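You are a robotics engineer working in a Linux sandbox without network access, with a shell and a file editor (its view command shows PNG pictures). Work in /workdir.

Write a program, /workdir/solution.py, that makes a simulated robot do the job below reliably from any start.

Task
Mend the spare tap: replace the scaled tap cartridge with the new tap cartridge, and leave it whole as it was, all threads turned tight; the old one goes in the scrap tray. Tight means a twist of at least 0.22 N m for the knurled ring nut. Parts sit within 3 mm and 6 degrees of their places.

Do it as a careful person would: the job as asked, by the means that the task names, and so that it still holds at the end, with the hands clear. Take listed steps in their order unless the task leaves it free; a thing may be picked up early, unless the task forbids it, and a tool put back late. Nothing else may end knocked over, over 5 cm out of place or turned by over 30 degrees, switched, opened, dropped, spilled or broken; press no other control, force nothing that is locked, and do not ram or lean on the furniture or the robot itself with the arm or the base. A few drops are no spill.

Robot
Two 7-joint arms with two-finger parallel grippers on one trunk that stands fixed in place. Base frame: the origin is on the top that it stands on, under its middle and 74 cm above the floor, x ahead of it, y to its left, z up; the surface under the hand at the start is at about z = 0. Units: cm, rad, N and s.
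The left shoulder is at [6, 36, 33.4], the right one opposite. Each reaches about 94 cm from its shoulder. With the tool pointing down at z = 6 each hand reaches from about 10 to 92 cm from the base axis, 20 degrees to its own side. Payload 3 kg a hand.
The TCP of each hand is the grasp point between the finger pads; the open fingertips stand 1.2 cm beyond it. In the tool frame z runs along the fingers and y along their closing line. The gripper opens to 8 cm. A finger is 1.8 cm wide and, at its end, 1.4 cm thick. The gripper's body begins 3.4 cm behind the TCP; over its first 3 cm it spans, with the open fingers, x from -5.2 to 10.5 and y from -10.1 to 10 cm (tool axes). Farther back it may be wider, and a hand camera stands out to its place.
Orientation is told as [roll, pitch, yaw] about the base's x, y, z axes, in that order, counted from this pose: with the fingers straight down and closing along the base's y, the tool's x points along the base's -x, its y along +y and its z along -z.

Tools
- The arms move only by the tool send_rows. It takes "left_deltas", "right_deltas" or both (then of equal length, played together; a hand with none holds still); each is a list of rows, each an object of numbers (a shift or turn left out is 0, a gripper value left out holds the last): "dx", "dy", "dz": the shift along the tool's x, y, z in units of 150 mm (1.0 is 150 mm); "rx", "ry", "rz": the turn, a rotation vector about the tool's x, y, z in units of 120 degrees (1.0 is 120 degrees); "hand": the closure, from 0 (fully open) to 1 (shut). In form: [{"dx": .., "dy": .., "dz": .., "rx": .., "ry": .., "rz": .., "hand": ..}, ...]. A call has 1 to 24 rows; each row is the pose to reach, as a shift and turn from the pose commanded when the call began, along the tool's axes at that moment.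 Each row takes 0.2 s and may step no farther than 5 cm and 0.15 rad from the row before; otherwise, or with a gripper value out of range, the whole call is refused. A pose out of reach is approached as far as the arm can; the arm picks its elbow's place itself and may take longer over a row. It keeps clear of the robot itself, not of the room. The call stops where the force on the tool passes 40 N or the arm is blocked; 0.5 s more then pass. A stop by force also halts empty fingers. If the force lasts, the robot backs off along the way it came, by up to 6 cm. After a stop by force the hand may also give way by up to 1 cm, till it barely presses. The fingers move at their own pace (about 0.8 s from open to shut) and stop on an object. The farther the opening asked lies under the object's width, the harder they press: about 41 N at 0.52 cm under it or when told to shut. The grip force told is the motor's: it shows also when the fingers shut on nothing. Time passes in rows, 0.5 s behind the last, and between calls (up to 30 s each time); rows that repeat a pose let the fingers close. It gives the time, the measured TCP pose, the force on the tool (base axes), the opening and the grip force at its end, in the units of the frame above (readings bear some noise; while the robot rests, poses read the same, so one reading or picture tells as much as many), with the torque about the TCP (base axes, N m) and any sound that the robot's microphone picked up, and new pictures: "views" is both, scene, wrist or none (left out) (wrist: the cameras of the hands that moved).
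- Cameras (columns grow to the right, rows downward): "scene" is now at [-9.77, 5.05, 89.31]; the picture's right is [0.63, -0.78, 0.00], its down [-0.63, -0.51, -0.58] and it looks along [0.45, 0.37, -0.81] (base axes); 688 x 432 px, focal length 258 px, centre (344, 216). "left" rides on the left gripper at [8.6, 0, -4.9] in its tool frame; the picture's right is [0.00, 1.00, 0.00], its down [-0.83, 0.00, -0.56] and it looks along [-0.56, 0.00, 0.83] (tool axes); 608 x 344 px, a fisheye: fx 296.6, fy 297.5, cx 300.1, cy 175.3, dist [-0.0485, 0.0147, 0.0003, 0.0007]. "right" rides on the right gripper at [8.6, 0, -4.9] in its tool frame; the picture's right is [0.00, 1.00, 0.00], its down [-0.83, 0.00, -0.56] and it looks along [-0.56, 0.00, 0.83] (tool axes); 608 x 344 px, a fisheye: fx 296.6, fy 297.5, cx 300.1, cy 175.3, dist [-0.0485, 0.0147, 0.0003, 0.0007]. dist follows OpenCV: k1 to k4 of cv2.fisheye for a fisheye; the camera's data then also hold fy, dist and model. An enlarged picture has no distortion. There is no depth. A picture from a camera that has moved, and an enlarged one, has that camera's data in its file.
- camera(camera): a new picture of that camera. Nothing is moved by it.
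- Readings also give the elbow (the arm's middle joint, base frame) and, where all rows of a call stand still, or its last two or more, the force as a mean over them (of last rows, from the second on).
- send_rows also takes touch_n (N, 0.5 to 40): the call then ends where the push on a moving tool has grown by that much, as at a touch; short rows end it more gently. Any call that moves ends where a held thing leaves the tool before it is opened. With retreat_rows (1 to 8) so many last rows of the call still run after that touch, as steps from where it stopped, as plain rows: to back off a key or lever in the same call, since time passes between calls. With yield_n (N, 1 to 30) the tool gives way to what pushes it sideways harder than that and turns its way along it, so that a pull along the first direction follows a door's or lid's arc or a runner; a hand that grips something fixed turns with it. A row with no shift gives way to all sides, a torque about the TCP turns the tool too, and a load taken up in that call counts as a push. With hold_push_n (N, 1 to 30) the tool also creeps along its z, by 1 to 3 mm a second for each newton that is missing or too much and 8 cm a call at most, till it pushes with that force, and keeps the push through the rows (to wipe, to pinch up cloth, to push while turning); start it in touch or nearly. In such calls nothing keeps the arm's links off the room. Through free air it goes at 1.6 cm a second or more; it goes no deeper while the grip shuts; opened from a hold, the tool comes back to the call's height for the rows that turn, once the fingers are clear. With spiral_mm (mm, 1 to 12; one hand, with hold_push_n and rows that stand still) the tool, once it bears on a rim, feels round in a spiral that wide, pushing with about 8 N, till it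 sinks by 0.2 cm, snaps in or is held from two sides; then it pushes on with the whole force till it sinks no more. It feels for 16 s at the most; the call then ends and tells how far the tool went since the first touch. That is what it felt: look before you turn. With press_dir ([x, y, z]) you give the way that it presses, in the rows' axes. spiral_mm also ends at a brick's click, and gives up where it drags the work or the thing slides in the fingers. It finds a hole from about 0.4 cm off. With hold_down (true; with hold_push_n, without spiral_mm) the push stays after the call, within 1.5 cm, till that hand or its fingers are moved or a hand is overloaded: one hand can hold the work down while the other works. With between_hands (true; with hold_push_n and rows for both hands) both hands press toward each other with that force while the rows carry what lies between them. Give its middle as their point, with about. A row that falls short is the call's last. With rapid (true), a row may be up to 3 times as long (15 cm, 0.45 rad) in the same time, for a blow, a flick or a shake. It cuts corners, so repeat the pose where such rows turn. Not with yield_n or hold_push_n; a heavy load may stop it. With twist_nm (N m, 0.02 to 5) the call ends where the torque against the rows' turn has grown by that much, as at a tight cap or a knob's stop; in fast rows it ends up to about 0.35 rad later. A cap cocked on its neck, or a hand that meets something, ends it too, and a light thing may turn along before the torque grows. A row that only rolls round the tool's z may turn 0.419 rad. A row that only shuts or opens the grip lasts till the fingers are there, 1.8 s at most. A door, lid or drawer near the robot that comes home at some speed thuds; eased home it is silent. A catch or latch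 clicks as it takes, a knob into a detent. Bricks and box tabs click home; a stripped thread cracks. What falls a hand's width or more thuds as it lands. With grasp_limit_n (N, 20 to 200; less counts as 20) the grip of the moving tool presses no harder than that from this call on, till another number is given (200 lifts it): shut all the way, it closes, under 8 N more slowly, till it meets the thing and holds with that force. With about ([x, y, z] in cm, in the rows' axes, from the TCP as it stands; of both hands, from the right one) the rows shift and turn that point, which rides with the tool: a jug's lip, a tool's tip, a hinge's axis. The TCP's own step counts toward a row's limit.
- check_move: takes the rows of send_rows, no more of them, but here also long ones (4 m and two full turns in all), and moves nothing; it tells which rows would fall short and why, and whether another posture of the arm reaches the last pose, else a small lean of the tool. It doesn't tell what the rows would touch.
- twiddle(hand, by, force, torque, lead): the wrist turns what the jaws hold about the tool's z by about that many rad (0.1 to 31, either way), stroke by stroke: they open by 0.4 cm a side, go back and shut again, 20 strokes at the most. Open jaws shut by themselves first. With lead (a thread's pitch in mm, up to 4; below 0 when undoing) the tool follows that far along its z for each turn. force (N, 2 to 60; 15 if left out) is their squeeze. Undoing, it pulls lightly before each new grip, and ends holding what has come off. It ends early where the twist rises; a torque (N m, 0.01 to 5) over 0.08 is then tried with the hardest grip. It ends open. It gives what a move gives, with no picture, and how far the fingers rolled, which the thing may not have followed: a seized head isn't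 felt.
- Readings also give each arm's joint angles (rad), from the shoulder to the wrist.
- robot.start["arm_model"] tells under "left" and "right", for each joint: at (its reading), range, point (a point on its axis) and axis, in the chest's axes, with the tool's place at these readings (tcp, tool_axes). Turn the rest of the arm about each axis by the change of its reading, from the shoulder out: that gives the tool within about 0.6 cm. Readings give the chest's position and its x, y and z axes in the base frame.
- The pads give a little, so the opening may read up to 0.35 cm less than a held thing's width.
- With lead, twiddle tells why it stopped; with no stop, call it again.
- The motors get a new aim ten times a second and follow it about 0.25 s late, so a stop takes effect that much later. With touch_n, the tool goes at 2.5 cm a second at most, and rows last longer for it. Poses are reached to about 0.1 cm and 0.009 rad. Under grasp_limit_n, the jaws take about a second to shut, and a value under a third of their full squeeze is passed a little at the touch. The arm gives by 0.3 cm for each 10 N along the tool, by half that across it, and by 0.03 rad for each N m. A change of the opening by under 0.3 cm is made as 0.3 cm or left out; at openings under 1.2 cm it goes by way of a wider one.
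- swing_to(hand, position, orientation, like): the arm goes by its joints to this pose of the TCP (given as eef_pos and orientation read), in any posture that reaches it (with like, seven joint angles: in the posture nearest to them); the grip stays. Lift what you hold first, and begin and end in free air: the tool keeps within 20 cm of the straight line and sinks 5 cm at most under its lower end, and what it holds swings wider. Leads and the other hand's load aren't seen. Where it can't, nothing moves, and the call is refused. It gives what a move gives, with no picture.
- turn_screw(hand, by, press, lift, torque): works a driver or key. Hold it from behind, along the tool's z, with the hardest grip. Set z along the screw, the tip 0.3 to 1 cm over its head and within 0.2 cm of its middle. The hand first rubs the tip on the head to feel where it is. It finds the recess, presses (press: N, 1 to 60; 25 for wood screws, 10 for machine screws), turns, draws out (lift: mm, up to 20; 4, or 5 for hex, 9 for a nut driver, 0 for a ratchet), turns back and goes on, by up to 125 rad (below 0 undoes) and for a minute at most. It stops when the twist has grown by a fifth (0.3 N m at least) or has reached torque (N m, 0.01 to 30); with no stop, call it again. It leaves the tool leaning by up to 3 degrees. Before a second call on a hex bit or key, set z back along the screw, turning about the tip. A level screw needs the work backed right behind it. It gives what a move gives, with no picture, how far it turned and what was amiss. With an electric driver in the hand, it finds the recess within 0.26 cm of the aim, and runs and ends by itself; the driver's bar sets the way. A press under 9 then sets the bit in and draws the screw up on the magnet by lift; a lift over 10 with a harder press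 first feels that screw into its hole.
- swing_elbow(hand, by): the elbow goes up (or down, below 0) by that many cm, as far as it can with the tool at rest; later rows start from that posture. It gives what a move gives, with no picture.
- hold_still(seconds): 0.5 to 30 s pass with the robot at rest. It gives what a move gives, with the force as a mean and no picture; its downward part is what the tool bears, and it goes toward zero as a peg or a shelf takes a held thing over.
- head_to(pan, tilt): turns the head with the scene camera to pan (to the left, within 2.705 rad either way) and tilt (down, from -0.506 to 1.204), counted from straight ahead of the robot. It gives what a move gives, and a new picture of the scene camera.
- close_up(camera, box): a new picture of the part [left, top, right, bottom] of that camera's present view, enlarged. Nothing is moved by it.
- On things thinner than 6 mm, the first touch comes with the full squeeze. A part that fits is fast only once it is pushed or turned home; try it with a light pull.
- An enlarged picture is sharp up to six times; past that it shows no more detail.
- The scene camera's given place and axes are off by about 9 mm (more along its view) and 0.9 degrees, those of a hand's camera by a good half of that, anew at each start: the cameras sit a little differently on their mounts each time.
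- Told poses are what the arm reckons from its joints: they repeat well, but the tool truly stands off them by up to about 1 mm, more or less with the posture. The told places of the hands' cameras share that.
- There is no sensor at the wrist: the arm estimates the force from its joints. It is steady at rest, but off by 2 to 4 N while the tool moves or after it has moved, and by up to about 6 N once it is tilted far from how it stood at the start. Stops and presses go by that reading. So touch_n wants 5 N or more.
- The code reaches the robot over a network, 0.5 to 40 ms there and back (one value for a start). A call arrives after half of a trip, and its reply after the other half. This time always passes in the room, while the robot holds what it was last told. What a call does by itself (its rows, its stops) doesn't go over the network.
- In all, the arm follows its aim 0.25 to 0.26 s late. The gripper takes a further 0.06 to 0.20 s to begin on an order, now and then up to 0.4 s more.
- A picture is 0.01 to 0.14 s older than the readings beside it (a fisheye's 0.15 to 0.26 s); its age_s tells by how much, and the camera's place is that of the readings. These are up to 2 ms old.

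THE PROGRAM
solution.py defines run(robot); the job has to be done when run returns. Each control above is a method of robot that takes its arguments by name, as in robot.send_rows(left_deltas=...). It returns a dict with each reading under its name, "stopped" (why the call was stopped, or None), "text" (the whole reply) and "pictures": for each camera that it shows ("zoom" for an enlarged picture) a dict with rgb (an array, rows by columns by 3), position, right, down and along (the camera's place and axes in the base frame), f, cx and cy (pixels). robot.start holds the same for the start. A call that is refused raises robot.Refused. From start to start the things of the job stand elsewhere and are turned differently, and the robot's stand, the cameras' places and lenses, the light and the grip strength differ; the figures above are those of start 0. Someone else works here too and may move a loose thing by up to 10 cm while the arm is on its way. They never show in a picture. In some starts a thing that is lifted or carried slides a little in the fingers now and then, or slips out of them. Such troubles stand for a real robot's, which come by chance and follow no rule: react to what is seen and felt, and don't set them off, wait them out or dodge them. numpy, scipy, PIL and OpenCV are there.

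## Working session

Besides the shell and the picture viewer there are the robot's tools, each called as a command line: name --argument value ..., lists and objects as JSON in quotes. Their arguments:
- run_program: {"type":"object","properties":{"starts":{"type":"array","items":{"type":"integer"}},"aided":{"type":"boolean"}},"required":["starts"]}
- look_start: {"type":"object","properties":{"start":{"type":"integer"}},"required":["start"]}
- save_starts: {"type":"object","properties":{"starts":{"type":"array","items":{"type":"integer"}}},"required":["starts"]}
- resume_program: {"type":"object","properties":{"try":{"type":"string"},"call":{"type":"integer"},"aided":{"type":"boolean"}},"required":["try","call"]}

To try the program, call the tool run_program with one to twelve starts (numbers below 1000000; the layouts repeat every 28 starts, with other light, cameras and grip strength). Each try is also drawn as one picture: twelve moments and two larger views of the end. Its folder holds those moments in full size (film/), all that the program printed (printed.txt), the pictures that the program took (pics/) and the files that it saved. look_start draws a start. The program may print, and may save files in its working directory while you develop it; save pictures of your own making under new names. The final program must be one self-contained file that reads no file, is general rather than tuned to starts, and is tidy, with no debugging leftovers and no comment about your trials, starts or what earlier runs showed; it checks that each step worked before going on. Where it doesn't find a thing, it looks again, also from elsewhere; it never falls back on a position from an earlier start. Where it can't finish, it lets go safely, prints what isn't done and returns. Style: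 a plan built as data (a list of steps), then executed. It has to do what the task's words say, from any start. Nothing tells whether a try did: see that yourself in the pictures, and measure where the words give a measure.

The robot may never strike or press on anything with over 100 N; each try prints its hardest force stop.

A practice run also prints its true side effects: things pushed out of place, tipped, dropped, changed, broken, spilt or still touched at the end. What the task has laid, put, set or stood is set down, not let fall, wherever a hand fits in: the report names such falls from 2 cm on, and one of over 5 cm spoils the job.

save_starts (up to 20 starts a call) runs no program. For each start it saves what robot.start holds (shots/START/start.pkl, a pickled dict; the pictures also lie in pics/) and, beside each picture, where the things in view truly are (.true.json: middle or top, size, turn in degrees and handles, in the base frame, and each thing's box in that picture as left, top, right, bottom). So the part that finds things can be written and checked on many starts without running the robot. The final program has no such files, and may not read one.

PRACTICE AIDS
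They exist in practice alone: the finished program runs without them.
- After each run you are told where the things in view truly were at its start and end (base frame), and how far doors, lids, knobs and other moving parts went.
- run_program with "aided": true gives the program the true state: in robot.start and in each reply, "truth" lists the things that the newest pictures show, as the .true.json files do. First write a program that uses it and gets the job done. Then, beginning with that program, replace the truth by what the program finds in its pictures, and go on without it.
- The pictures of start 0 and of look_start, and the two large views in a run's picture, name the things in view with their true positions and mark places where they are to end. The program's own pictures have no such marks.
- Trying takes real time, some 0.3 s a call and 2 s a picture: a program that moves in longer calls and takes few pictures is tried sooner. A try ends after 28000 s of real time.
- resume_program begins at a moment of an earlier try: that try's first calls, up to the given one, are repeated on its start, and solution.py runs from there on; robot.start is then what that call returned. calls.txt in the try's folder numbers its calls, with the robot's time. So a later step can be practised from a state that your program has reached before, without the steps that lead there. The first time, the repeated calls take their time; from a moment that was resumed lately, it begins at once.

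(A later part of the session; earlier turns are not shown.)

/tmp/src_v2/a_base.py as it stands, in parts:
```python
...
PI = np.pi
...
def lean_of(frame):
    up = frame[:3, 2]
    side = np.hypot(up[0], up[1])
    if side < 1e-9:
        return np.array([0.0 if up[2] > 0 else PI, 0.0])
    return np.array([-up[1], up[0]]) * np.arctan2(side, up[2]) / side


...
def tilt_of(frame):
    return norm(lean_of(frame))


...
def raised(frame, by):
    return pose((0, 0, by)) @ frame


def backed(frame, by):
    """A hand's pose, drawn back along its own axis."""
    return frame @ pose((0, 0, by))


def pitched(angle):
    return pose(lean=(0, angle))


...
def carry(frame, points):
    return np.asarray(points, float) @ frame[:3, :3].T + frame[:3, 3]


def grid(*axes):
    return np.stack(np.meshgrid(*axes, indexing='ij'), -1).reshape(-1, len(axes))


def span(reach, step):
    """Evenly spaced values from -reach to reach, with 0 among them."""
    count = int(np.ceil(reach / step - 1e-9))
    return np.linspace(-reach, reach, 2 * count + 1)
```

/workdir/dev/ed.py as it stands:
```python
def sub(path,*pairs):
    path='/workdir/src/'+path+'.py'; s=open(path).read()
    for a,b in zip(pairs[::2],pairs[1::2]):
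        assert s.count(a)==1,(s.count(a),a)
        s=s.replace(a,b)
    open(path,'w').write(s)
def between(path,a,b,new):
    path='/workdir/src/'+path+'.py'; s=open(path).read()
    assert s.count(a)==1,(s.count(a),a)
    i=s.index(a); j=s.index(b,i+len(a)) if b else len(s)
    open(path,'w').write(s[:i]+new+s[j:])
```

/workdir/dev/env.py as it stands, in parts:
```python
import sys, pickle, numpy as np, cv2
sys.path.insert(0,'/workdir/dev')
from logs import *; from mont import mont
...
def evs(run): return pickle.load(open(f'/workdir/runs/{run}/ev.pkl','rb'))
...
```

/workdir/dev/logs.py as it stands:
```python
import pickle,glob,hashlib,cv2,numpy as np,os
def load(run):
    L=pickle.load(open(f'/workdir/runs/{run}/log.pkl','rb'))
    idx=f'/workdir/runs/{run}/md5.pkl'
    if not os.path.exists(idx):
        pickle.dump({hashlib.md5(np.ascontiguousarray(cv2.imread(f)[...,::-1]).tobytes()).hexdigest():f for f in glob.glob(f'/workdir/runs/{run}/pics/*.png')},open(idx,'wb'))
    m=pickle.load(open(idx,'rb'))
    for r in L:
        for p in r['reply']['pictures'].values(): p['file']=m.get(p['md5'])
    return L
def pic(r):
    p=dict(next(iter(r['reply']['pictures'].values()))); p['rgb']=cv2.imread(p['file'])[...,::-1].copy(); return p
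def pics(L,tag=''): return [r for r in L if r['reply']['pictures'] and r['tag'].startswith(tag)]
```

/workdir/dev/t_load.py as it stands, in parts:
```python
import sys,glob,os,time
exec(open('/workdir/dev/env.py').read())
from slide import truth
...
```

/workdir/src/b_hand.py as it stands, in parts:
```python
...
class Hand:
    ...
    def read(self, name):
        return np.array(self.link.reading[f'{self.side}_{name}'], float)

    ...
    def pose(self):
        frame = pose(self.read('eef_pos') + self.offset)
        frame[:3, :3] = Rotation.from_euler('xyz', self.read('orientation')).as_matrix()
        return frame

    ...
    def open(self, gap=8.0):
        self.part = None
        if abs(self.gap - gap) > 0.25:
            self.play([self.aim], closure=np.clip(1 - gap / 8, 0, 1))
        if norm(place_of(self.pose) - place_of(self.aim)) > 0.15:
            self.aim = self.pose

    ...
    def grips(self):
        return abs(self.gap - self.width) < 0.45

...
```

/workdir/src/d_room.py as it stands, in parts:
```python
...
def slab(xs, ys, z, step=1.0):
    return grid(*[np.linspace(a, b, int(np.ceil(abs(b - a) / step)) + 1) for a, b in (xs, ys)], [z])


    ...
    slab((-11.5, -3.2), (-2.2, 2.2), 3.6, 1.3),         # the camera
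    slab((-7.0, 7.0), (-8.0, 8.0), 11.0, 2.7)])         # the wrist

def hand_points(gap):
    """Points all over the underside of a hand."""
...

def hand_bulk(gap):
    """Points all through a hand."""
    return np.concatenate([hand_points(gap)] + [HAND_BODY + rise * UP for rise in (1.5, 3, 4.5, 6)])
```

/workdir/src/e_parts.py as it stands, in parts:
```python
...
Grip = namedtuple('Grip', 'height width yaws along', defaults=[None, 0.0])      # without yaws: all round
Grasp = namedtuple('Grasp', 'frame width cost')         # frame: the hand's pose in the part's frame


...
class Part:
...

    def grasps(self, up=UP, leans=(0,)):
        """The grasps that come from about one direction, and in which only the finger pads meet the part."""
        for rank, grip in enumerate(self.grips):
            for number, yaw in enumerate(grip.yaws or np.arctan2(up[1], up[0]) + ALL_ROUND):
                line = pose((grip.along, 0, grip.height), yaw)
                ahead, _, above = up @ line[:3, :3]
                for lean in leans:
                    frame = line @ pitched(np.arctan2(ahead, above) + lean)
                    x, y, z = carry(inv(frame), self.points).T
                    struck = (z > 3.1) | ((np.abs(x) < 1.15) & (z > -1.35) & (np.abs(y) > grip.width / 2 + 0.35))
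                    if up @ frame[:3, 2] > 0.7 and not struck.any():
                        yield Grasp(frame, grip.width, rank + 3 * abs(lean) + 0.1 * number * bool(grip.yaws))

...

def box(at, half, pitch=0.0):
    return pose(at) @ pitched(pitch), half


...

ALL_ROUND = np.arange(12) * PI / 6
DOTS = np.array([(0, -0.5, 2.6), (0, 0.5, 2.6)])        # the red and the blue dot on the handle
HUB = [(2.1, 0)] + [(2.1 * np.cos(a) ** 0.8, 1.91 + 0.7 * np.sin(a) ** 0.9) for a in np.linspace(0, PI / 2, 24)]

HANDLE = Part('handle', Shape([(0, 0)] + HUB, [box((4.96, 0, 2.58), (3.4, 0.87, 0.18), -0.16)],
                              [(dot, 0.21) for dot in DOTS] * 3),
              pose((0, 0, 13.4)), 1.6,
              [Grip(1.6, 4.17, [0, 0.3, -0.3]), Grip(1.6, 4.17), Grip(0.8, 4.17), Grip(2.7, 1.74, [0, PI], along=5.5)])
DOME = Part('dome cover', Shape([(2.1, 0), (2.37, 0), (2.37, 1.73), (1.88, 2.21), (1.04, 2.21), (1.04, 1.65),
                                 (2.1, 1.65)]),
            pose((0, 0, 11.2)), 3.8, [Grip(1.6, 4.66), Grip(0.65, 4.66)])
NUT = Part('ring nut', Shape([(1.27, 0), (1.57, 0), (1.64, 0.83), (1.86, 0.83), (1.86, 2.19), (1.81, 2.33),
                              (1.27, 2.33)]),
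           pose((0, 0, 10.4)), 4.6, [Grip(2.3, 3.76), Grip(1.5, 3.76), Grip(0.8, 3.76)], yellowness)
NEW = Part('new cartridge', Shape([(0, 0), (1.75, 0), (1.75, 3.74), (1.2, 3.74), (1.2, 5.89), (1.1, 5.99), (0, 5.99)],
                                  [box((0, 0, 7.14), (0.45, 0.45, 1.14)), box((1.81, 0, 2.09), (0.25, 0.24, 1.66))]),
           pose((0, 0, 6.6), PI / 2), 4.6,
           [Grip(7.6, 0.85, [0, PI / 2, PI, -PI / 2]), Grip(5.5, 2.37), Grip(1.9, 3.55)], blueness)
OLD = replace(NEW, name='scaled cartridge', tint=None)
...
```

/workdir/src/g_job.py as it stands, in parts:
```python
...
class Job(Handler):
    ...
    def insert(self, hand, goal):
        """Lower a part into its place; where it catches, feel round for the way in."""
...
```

View /tmp/c.png

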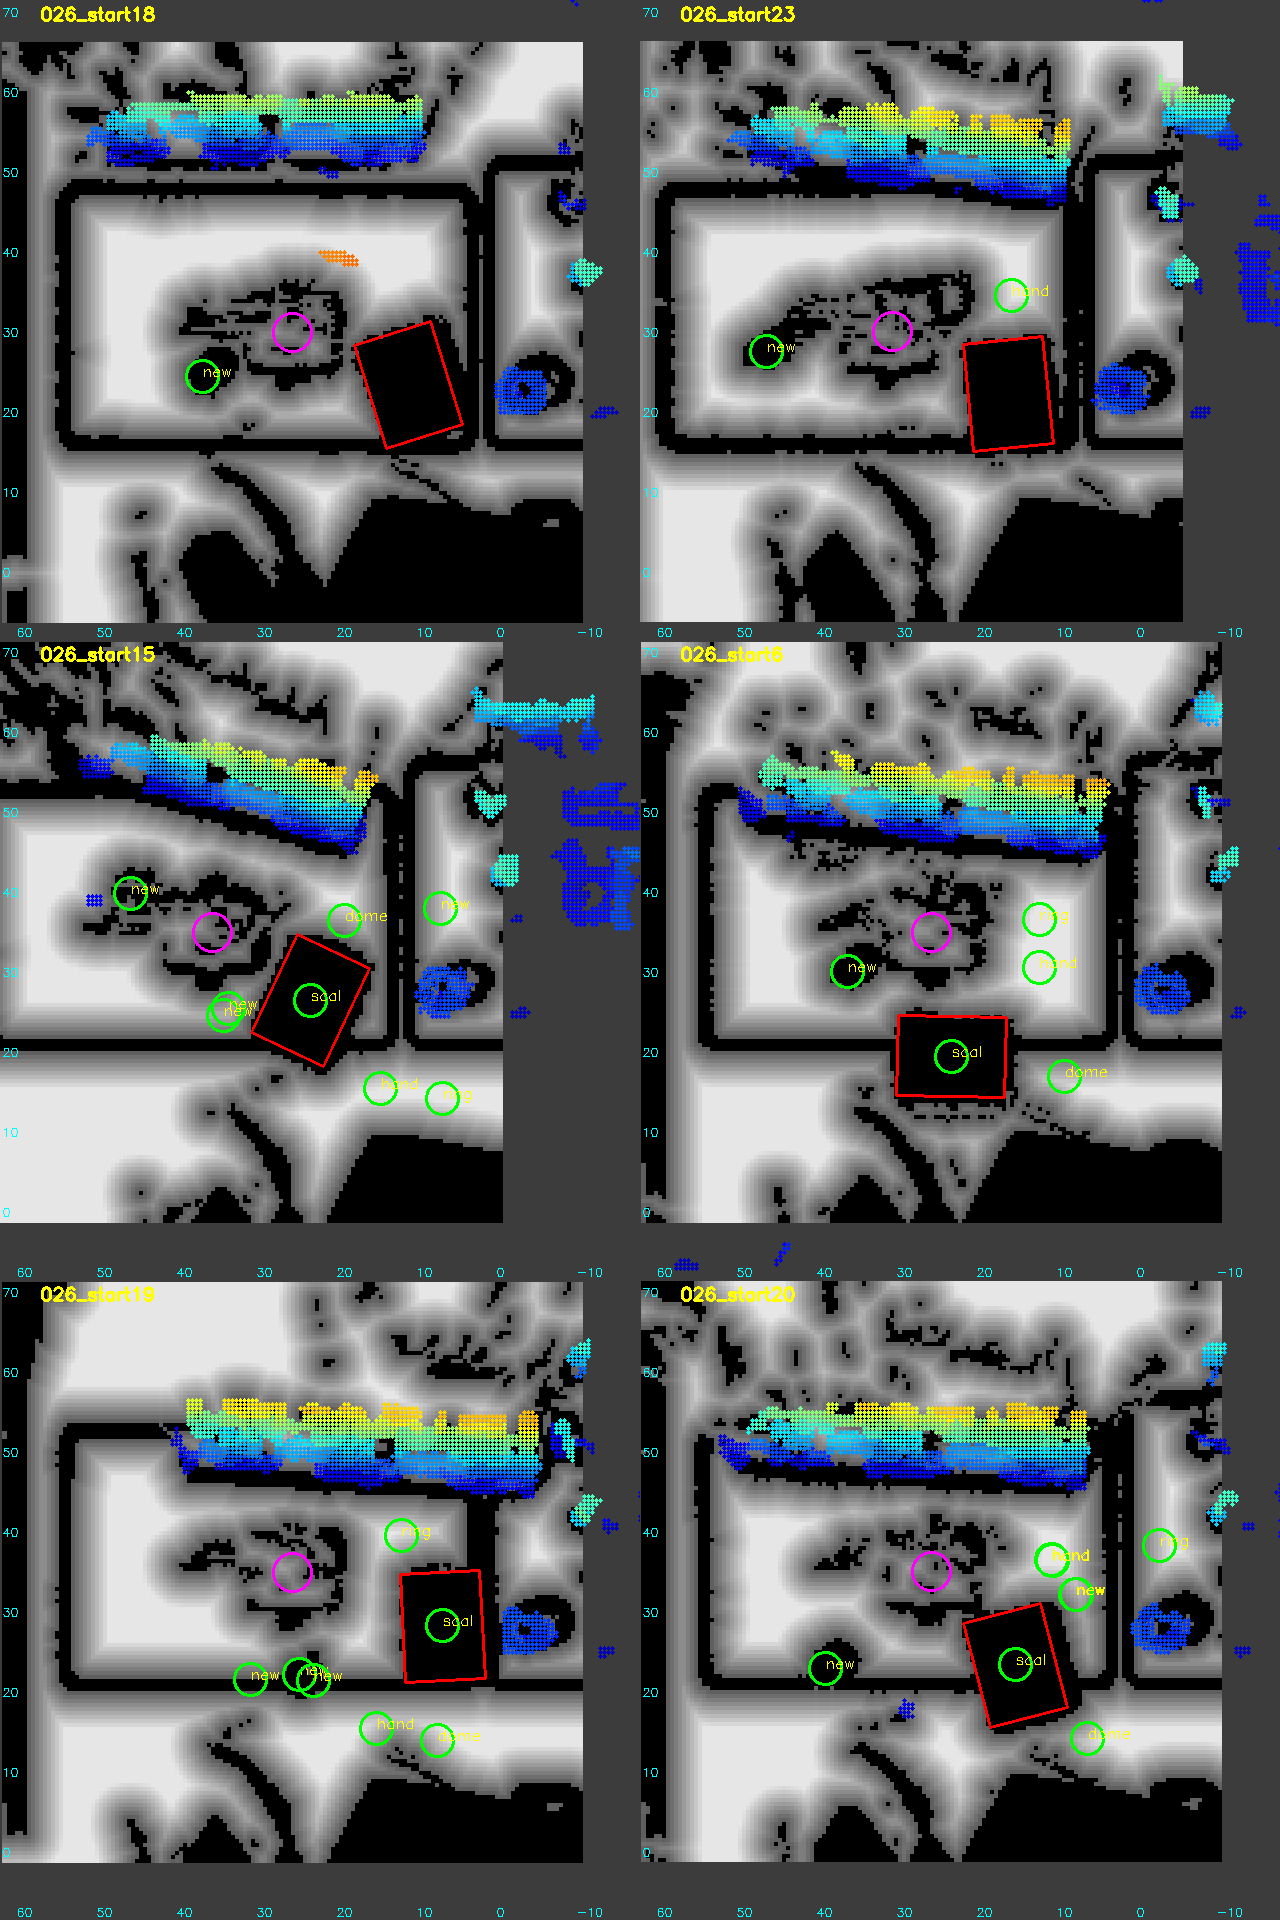

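```bash
cd /workdir; cp -r src /tmp/src_v3; cat > /tmp/st.py <<'E'
import pickle,glob,collections,numpy as np
S=collections.defaultdict(list)
for d in sorted(glob.glob('/workdir/runs/02[3-6]_*')):
    try: ev=pickle.load(open(d+'/ev.pkl','rb'))
    except Exception: continue
    for e in ev:
        k=e['name'].split(':')[0]
        if k in('sight_load','sight_tap','sight_part','check_seat','calibrate_on_tap','find_fallen') and e['fits']: S[k].append((max(e['fits']),d[-11:],e['name'][-12:]))
for k,v in S.items():
    v.sort(); print(k,len(v),np.percentile([x[0] for x in v],[5,50,95])); print('   ',v[:9])
E
python3 /tmp/st.py
```

```text
sight_tap 187 [0.21 0.32 0.4 ]
    [(0.14, '/026_start8', 'ht_tap:right'), (0.17, '026_start11', 'ht_tap:right'), (0.18, '/023_start6', 'ht_tap:right'), (0.19, '023_start14', 'ht_tap:right'), (0.2, '/023_start0', 'ht_tap:right'), (0.2, '/023_start7', 'ht_tap:right'), (0.2, '/023_start7', 'ht_tap:right'), (0.2, '026_start18', 'ht_tap:right'), (0.2, '026_start20', 'ht_tap:right')]
sight_load 428 [0.2935 0.43   0.53  ]
    [(0.06, '/023_start6', 't_load:right'), (0.08, '023_start10', 't_load:right'), (0.08, '023_start14', 't_load:right'), (0.09, '023_start14', 't_load:right'), (0.1, '025_start13', 't_load:right'), (0.12, '/023_start6', 't_load:right'), (0.13, '023_start10', 't_load:right'), (0.13, '025_start13', 't_load:right'), (0.16, '025_start13', 't_load:right')]
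check_seat 75 [0.38  0.47  0.563]
    [(0.1, '025_start13', 'right:handle'), (0.34, '025_start11', 'ew cartridge'), (0.36, '026_start20', 'ew cartridge'), (0.38, '/023_start7', 'ght:ring nut'), (0.38, '/025_start5', 'right:handle'), (0.38, '026_start11', 'ght:ring nut'), (0.39, '/025_start7', 'ew cartridge'), (0.39, '025_start11', 'ght:ring nut'), (0.39, '026_start11', 'ew cartridge')]
calibrate_on_tap 14 [0.35   0.395  0.4135]
    [(0.35, '025_start15', '_on_tap:left'), (0.35, '026_start15', '_on_tap:left'), (0.37, '/025_start5', '_on_tap:left'), (0.37, '/026_start8', '_on_tap:left'), (0.38, '/025_start8', '_on_tap:left'), (0.38, '023_start14', '_on_tap:left'), (0.39, '/023_start6', '_on_tap:left'), (0.4, '/023_start7', '_on_tap:left'), (0.4, '/025_start7', '_on_tap:left')]
sight_part 229 [0.3  0.48 0.58]
    [(0.04, '025_start11', 'ght:ring nut'), (0.08, '025_start11', 'ght:ring nut'), (0.1, '/025_start5', 'right:handle'), (0.13, '/025_start8', 'ew cartridge'), (0.15, '/025_start8', 'ew cartridge'), (0.17, '/025_start8', 'ew cartridge'), (0.19, '/025_start8', 'ew cartridge'), (0.26, '025_start11', 'right:handle'), (0.27, '025_start11', 'right:handle')]
find_fallen 13 [0.226 0.46  0.554]
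    [(0.22, '/025_start8', 'ew cartridge'), (0.23, '/025_start8', 'ew cartridge'), (0.24, '/025_start8', 'ew cartridge'), (0.39, '025_start11', 'len:ring nut'), (0.42, '026_start15', 'ew cartridge'), (0.43, '025_start13', 'allen:handle'), (0.46, '/025_start6', 'allen:handle'), (0.48, '025_start13', 'n:dome cover'), (0.5, '026_start19', 'ew cartridge')]
```

```bash
cd /workdir; cat > /tmp/e1.py <<'E'
import sys; sys.path.insert(0,'/workdir/dev')
from ed import *
sub('d_room','''    slab((-7.0, 7.0), (-8.0, 8.0), 11.0, 2.7)])         # the wrist''','''    slab((-7.0, 7.0), (-8.0, 8.0), 11.0, 2.7),          # the wrist
    slab((-8.0, 8.0), (-8.0, 8.0), 19.0, 4.0)])''')
between('d_room','def hand_bulk',None,'')
s=open('/workdir/src/d_room.py').read().rstrip()+'\n\n\n'; open('/workdir/src/d_room.py','w').write(s)
sub('e_parts','''Grasp = namedtuple('Grasp', 'frame width cost')         # frame: the hand's pose in the part's frame
''','''Grasp = namedtuple('Grasp', 'frame grip cost')          # frame: the hand's pose in the part's frame

# What a grasp is good for: to mount a part, to stand it upright, to lay it on its side, or only to shift it.
USES = MOUNT, STAND, LAY, SHIFT = range(4)
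''')
between('e_parts','    def grasps(self','def box(','''    def grasps(self, up, use):
        """The grasps of one use from about one direction, in which only the finger pads meet the part."""
        for rank, grip in enumerate(self.grips[:1] if use == MOUNT else self.grips):
            for number, yaw in enumerate(grip.yaws or np.arctan2(up[1], up[0]) + ALL_ROUND):
                line = pose((grip.along, 0, grip.height), yaw)
                ahead, _, above = up @ line[:3, :3]
                for pitch in [0] if use == MOUNT else np.arctan2(ahead, above) + span(0.9, 0.1):
                    frame = line @ pitched(pitch)
                    slant = np.arccos(np.clip(up @ frame[:3, 2], -1, 1))
                    x, y, z = carry(inv(frame), self.points).T
                    struck = (z > 3.1) | ((np.abs(x) < 1.15) & (z > -1.35) & (np.abs(y) > grip.width / 2 + 0.35))
                    if slant < SLANT and not struck.any():
                        put_use, rest = self.put_down(frame, grip.width)
                        if use in (MOUNT, put_use):
                            strain = 3 * slant + 2 * tilt_of(rest @ frame) + 4 * tilt_of(rest) * (use == STAND)
                            yield Grasp(frame, grip, rank + strain + 0.1 * number * bool(grip.yaws))

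    def put_down(self, held, width):
        """The best that a hand at the pose `held` can do with the part, as (use, its pose as it meets the table)."""
        axis, points = lean_of(held) / max(tilt_of(held), 1e-6), hand_points(width + 2)
        tipping = np.arctan2(self.radius, self.middle[2])
        tilts = ([(STAND, tilt) for tilt in np.arange(0, 0.6 * tipping, 0.1)]
                 + [(LAY, PI / 2 + tilt) for tilt in (0, -0.1, 0.1, -0.2, 0.2, -0.3, 0.3)])
        for use, tilt in tilts + [(SHIFT, tilt_of(held))]:
            rest = pose(lean=-tilt * axis)
            rest = raised(rest, -carry(rest, self.points)[:, 2].min())
            if use == SHIFT or tilt_of(rest @ held) < SLANT and carry(rest @ held, points)[:, 2].min() > 0.25:
                return use, rest


''')
sub('e_parts','''ALL_ROUND = np.arange(12) * PI / 6
''','''ALL_ROUND = np.arange(12) * PI / 6
SQUARE = [0, PI / 2, PI, -PI / 2]
SLANT = 0.92        # the most that a hand leans from the vertical
''','''[Grip(7.6, 0.85, [0, PI / 2, PI, -PI / 2]), Grip(5.5, 2.37), Grip(1.9, 3.55)], blueness)''','''[Grip(7.6, 0.85, SQUARE), Grip(5.5, 2.37), Grip(8.3, 0.85, SQUARE), Grip(1.9, 3.55)], blueness)''')
E
python3 /tmp/e1.py; cat > /tmp/t1.py <<'E'
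exec(open('/workdir/dev/env.py').read())
import time
for part in (NEW,NUT,DOME,HANDLE):
    for tilt,roll in ((0,0),(PI/2,0),(PI/2,1.8),(1.71,1),(PI,0)):
        if part is NEW and tilt==PI or part is not NEW and tilt==1.71: continue
        f=pitched(tilt)@pose(yaw=roll); f=raised(f,-carry(f,part.points)[:,2].min())
        out=[]; t=time.time()
        for use in USES:
            g=[g for g in part.grasps(f[2,:3],use) if carry(f@g.frame,hand_points(g.grip.width+1.6))[:,2].min()>0.2]
            g.sort(key=lambda g:g.cost)
            if g:
                u,r=part.put_down(g[0].frame,g[0].grip.width)
                out.append(f'use{use}: n={len(g)} h={g[0].grip.height} slant={tilt_of(f@g[0].frame):.2f} low={carry(f@g[0].frame,hand_points(g[0].grip.width+1.6))[:,2].min():.2f} rest={tilt_of(r):.2f} hand={tilt_of(r@g[0].frame):.2f}')
            if len(out)==2: break
        print(part.name,round(tilt,2),roll,round(time.time()-t,1),' | '.join(out))
E
python3 /tmp/t1.py
```

```text
new cartridge 0 0 0.1 use0: n=4 h=7.6 slant=0.00 low=6.40 rest=0.00 hand=0.00 | use1: n=301 h=7.6 slant=0.00 low=6.40 rest=0.00 hand=0.00
new cartridge 1.57 0 0.2 use1: n=14 h=7.6 slant=0.40 low=0.60 rest=0.30 hand=0.87 | use2: n=54 h=7.6 slant=0.00 low=0.86 rest=1.57 hand=0.00
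new cartridge 1.57 1.8 0.1 use1: n=6 h=5.5 slant=0.60 low=0.25 rest=0.20 hand=0.77 | use2: n=34 h=5.5 slant=0.00 low=0.54 rest=1.57 hand=0.00
new cartridge 1.71 1 0.2 use2: n=29 h=5.5 slant=0.00 low=0.29 rest=1.57 hand=0.14
ring nut 0 0 0.3 use0: n=12 h=2.3 slant=0.00 low=1.10 rest=0.00 hand=0.00 | use1: n=204 h=2.3 slant=0.00 low=1.10 rest=0.00 hand=0.00
ring nut 1.57 0 0.3 use1: n=15 h=2.3 slant=0.40 low=0.40 rest=0.30 hand=0.87 | use2: n=63 h=2.3 slant=0.00 low=0.66 rest=1.57 hand=0.00
ring nut 1.57 1.8 0.3 use1: n=15 h=2.3 slant=0.40 low=0.40 rest=0.30 hand=0.87 | use2: n=63 h=2.3 slant=0.00 low=0.65 rest=1.57 hand=0.00
ring nut 3.14 0 1.3 use3: n=36 h=0.8 slant=0.00 low=0.33 rest=3.14 hand=0.00
dome cover 0 0 0.2 use0: n=12 h=1.6 slant=0.00 low=0.40 rest=0.00 hand=0.00 | use1: n=60 h=1.6 slant=0.00 low=0.40 rest=0.00 hand=0.00
dome cover 1.57 0 0.2 use1: n=16 h=1.6 slant=0.40 low=0.91 rest=0.30 hand=0.87 | use2: n=40 h=1.6 slant=0.00 low=1.17 rest=1.57 hand=0.00
dome cover 1.57 1.8 0.2 use1: n=16 h=1.6 slant=0.40 low=0.91 rest=0.30 hand=0.87 | use2: n=40 h=1.6 slant=0.00 low=1.16 rest=1.57 hand=0.00
dome cover 3.14 0 0.8 use3: n=60 h=0.65 slant=0.00 low=0.36 rest=3.14 hand=0.00
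handle 0 0 0.1 use0: n=3 h=1.6 slant=0.00 low=0.40 rest=0.00 hand=0.00 | use1: n=62 h=1.6 slant=0.00 low=0.40 rest=0.00 hand=0.00
handle 1.57 0 0.2 use1: n=85 h=1.6 slant=0.90 low=6.39 rest=0.30 hand=0.37 | use2: n=164 h=1.6 slant=0.00 low=7.15 rest=1.57 hand=0.00
handle 1.57 1.8 0.1 use2: n=6 h=0.8 slant=0.00 low=0.90 rest=1.57 hand=0.00
handle 3.14 0 0.6 use2: n=60 h=1.6 slant=0.40 low=0.24 rest=1.87 hand=0.87 | use3: n=153 h=1.6 slant=0.00 low=0.50 rest=3.14 hand=0.00
```

```bash
cd /workdir; cat > /tmp/e1.py <<'E'
import sys; sys.path.insert(0,'/workdir/dev')
from ed import *
between('e_parts','    def grasps(self','    def put_down','''    def grasps(self, up, use):
        """The grasps of one use from about one direction, in which only the finger pads meet the part."""
        for rank, grip in enumerate(self.grips[:1] if use == MOUNT else self.grips):
            for yaw in grip.yaws or np.arctan2(up[1], up[0]) + ALL_ROUND:
                line = pose((grip.along, 0, grip.height), yaw)
                ahead, _, above = up @ line[:3, :3]
                for lean, shallow in [(0, 0)] if use == MOUNT else grid(span(0.9, 0.1), (0, 0.6)):
                    frame = backed(line @ pitched(lean + np.arctan2(ahead, above) * (use != MOUNT)), shallow)
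                    slant = np.arccos(np.clip(up @ frame[:3, 2], -1, 1))
                    if slant < SLANT and self.lies_between(frame, grip.width):
                        best_use, rest = self.put_down(frame, grip.width)
                        if use in (MOUNT, best_use):
                            strain = 3 * slant + 2 * tilt_of(rest @ frame) + 4 * tilt_of(rest) * (use == STAND)
                            yield Grasp(frame, grip, rank + strain + 2 * shallow + 0.3 * abs(yaw) * (self is HANDLE))

    def lies_between(self, held, width):
        """Whether it is well between the pads of a hand at the pose `held`, and meets nothing else of the hand."""
        x, y, z = carry(inv(held), self.points).T
        between = (np.abs(x) < 1.15) & (z > -1.35)
        return (z.max() < 3.1 and np.abs(y[between]).max(initial=0) < width / 2 + 0.35
                and np.abs(y[between & (z > -0.8)]).max(initial=0) > width / 2 - 0.15)

''')
E
python3 /tmp/e1.py; python3 /tmp/t1.py; python3 - <<'E'
exec(open('/workdir/dev/env.py').read())
for e in evs('026_start19'):
    if e['name'].startswith('find_fallen'): f=e['res']; print(f,tilt_of(f))
L=load('026_start19')
for r in L[::-1]:
    t=[x for x in r['reply'].get('truth',[]) if x['name']=='new cartridge'] if isinstance(r['reply'].get('truth'),list) else []
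    if t: print(r['n'],t[0]); break
E
```

```text
new cartridge 0 0 0.2 use0: n=4 h=7.6 slant=0.00 low=6.40 rest=0.00 hand=0.00 | use1: n=657 h=7.6 slant=0.00 low=6.40 rest=0.00 hand=0.00
new cartridge 1.57 0 0.2 use1: n=36 h=7.6 slant=0.40 low=0.60 rest=0.30 hand=0.87 | use2: n=77 h=7.6 slant=0.00 low=0.86 rest=1.57 hand=0.00
new cartridge 1.57 1.8 0.3 use1: n=18 h=5.5 slant=0.60 low=0.25 rest=0.20 hand=0.77 | use2: n=95 h=5.5 slant=0.00 low=0.54 rest=1.57 hand=0.00
new cartridge 1.71 1 0.3 use1: n=3 h=5.5 slant=0.70 low=0.45 rest=0.20 hand=0.81 | use2: n=44 h=5.5 slant=0.00 low=0.29 rest=1.57 hand=0.14
ring nut 0 0 0.5 use0: n=12 h=2.3 slant=0.00 low=1.10 rest=0.00 hand=0.00 | use1: n=540 h=2.3 slant=0.00 low=1.10 rest=0.00 hand=0.00
ring nut 1.57 0 0.6 use1: n=40 h=2.3 slant=0.40 low=0.40 rest=0.30 hand=0.87 | use2: n=122 h=2.3 slant=0.00 low=0.66 rest=1.57 hand=0.00
ring nut 1.57 1.8 0.6 use1: n=40 h=2.3 slant=0.40 low=0.40 rest=0.30 hand=0.87 | use2: n=122 h=2.3 slant=0.00 low=0.65 rest=1.57 hand=0.00
ring nut 3.14 0 2.5 use2: n=24 h=0.8 slant=0.40 low=0.63 rest=1.87 hand=0.87 | use3: n=180 h=0.8 slant=0.00 low=0.33 rest=3.14 hand=0.00
dome cover 0 0 0.4 use0: n=12 h=1.6 slant=0.00 low=0.40 rest=0.00 hand=0.00 | use1: n=216 h=1.6 slant=0.00 low=0.40 rest=0.00 hand=0.00
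dome cover 1.57 0 0.4 use1: n=36 h=1.6 slant=0.40 low=0.91 rest=0.30 hand=0.87 | use2: n=80 h=1.6 slant=0.00 low=1.17 rest=1.57 hand=0.00
dome cover 1.57 1.8 0.4 use1: n=36 h=1.6 slant=0.40 low=0.91 rest=0.30 hand=0.87 | use2: n=80 h=1.6 slant=0.00 low=1.16 rest=1.57 hand=0.00
dome cover 3.14 0 1.7 use2: n=24 h=0.65 slant=0.40 low=0.66 rest=1.87 hand=0.87 | use3: n=192 h=0.65 slant=0.00 low=0.36 rest=3.14 hand=0.00
handle 0 0 0.3 use1: n=54 h=2.7 slant=0.00 low=1.50 rest=0.00 hand=0.00
handle 1.57 0 0.3 use1: n=70 h=0.8 slant=0.20 low=6.99 rest=0.50 hand=0.87 | use2: n=197 h=1.6 slant=0.50 low=5.99 rest=1.57 hand=0.50
handle 1.57 1.8 0.2 use2: n=16 h=0.8 slant=0.00 low=0.90 rest=1.57 hand=0.00
handle 3.14 0 1.2 use2: n=153 h=1.6 slant=0.40 low=0.24 rest=1.87 hand=0.87 | use3: n=342 h=1.6 slant=0.00 low=0.50 rest=3.14 hand=0.00
[[ 0.1   0.11 -0.99 21.93]
 [ 0.01 -0.99 -0.11 22.83]
 [-0.99  0.01 -0.1   2.21]
 [ 0.    0.    0.    1.  ]] 1.6759060203784972
[[ 0.    0.02  1.   22.07]
 [-0.76 -0.65  0.01 30.69]
 [ 0.65 -0.76  0.01  1.69]
 [ 0.    0.    0.    1.  ]] 1.5593897236767051
```

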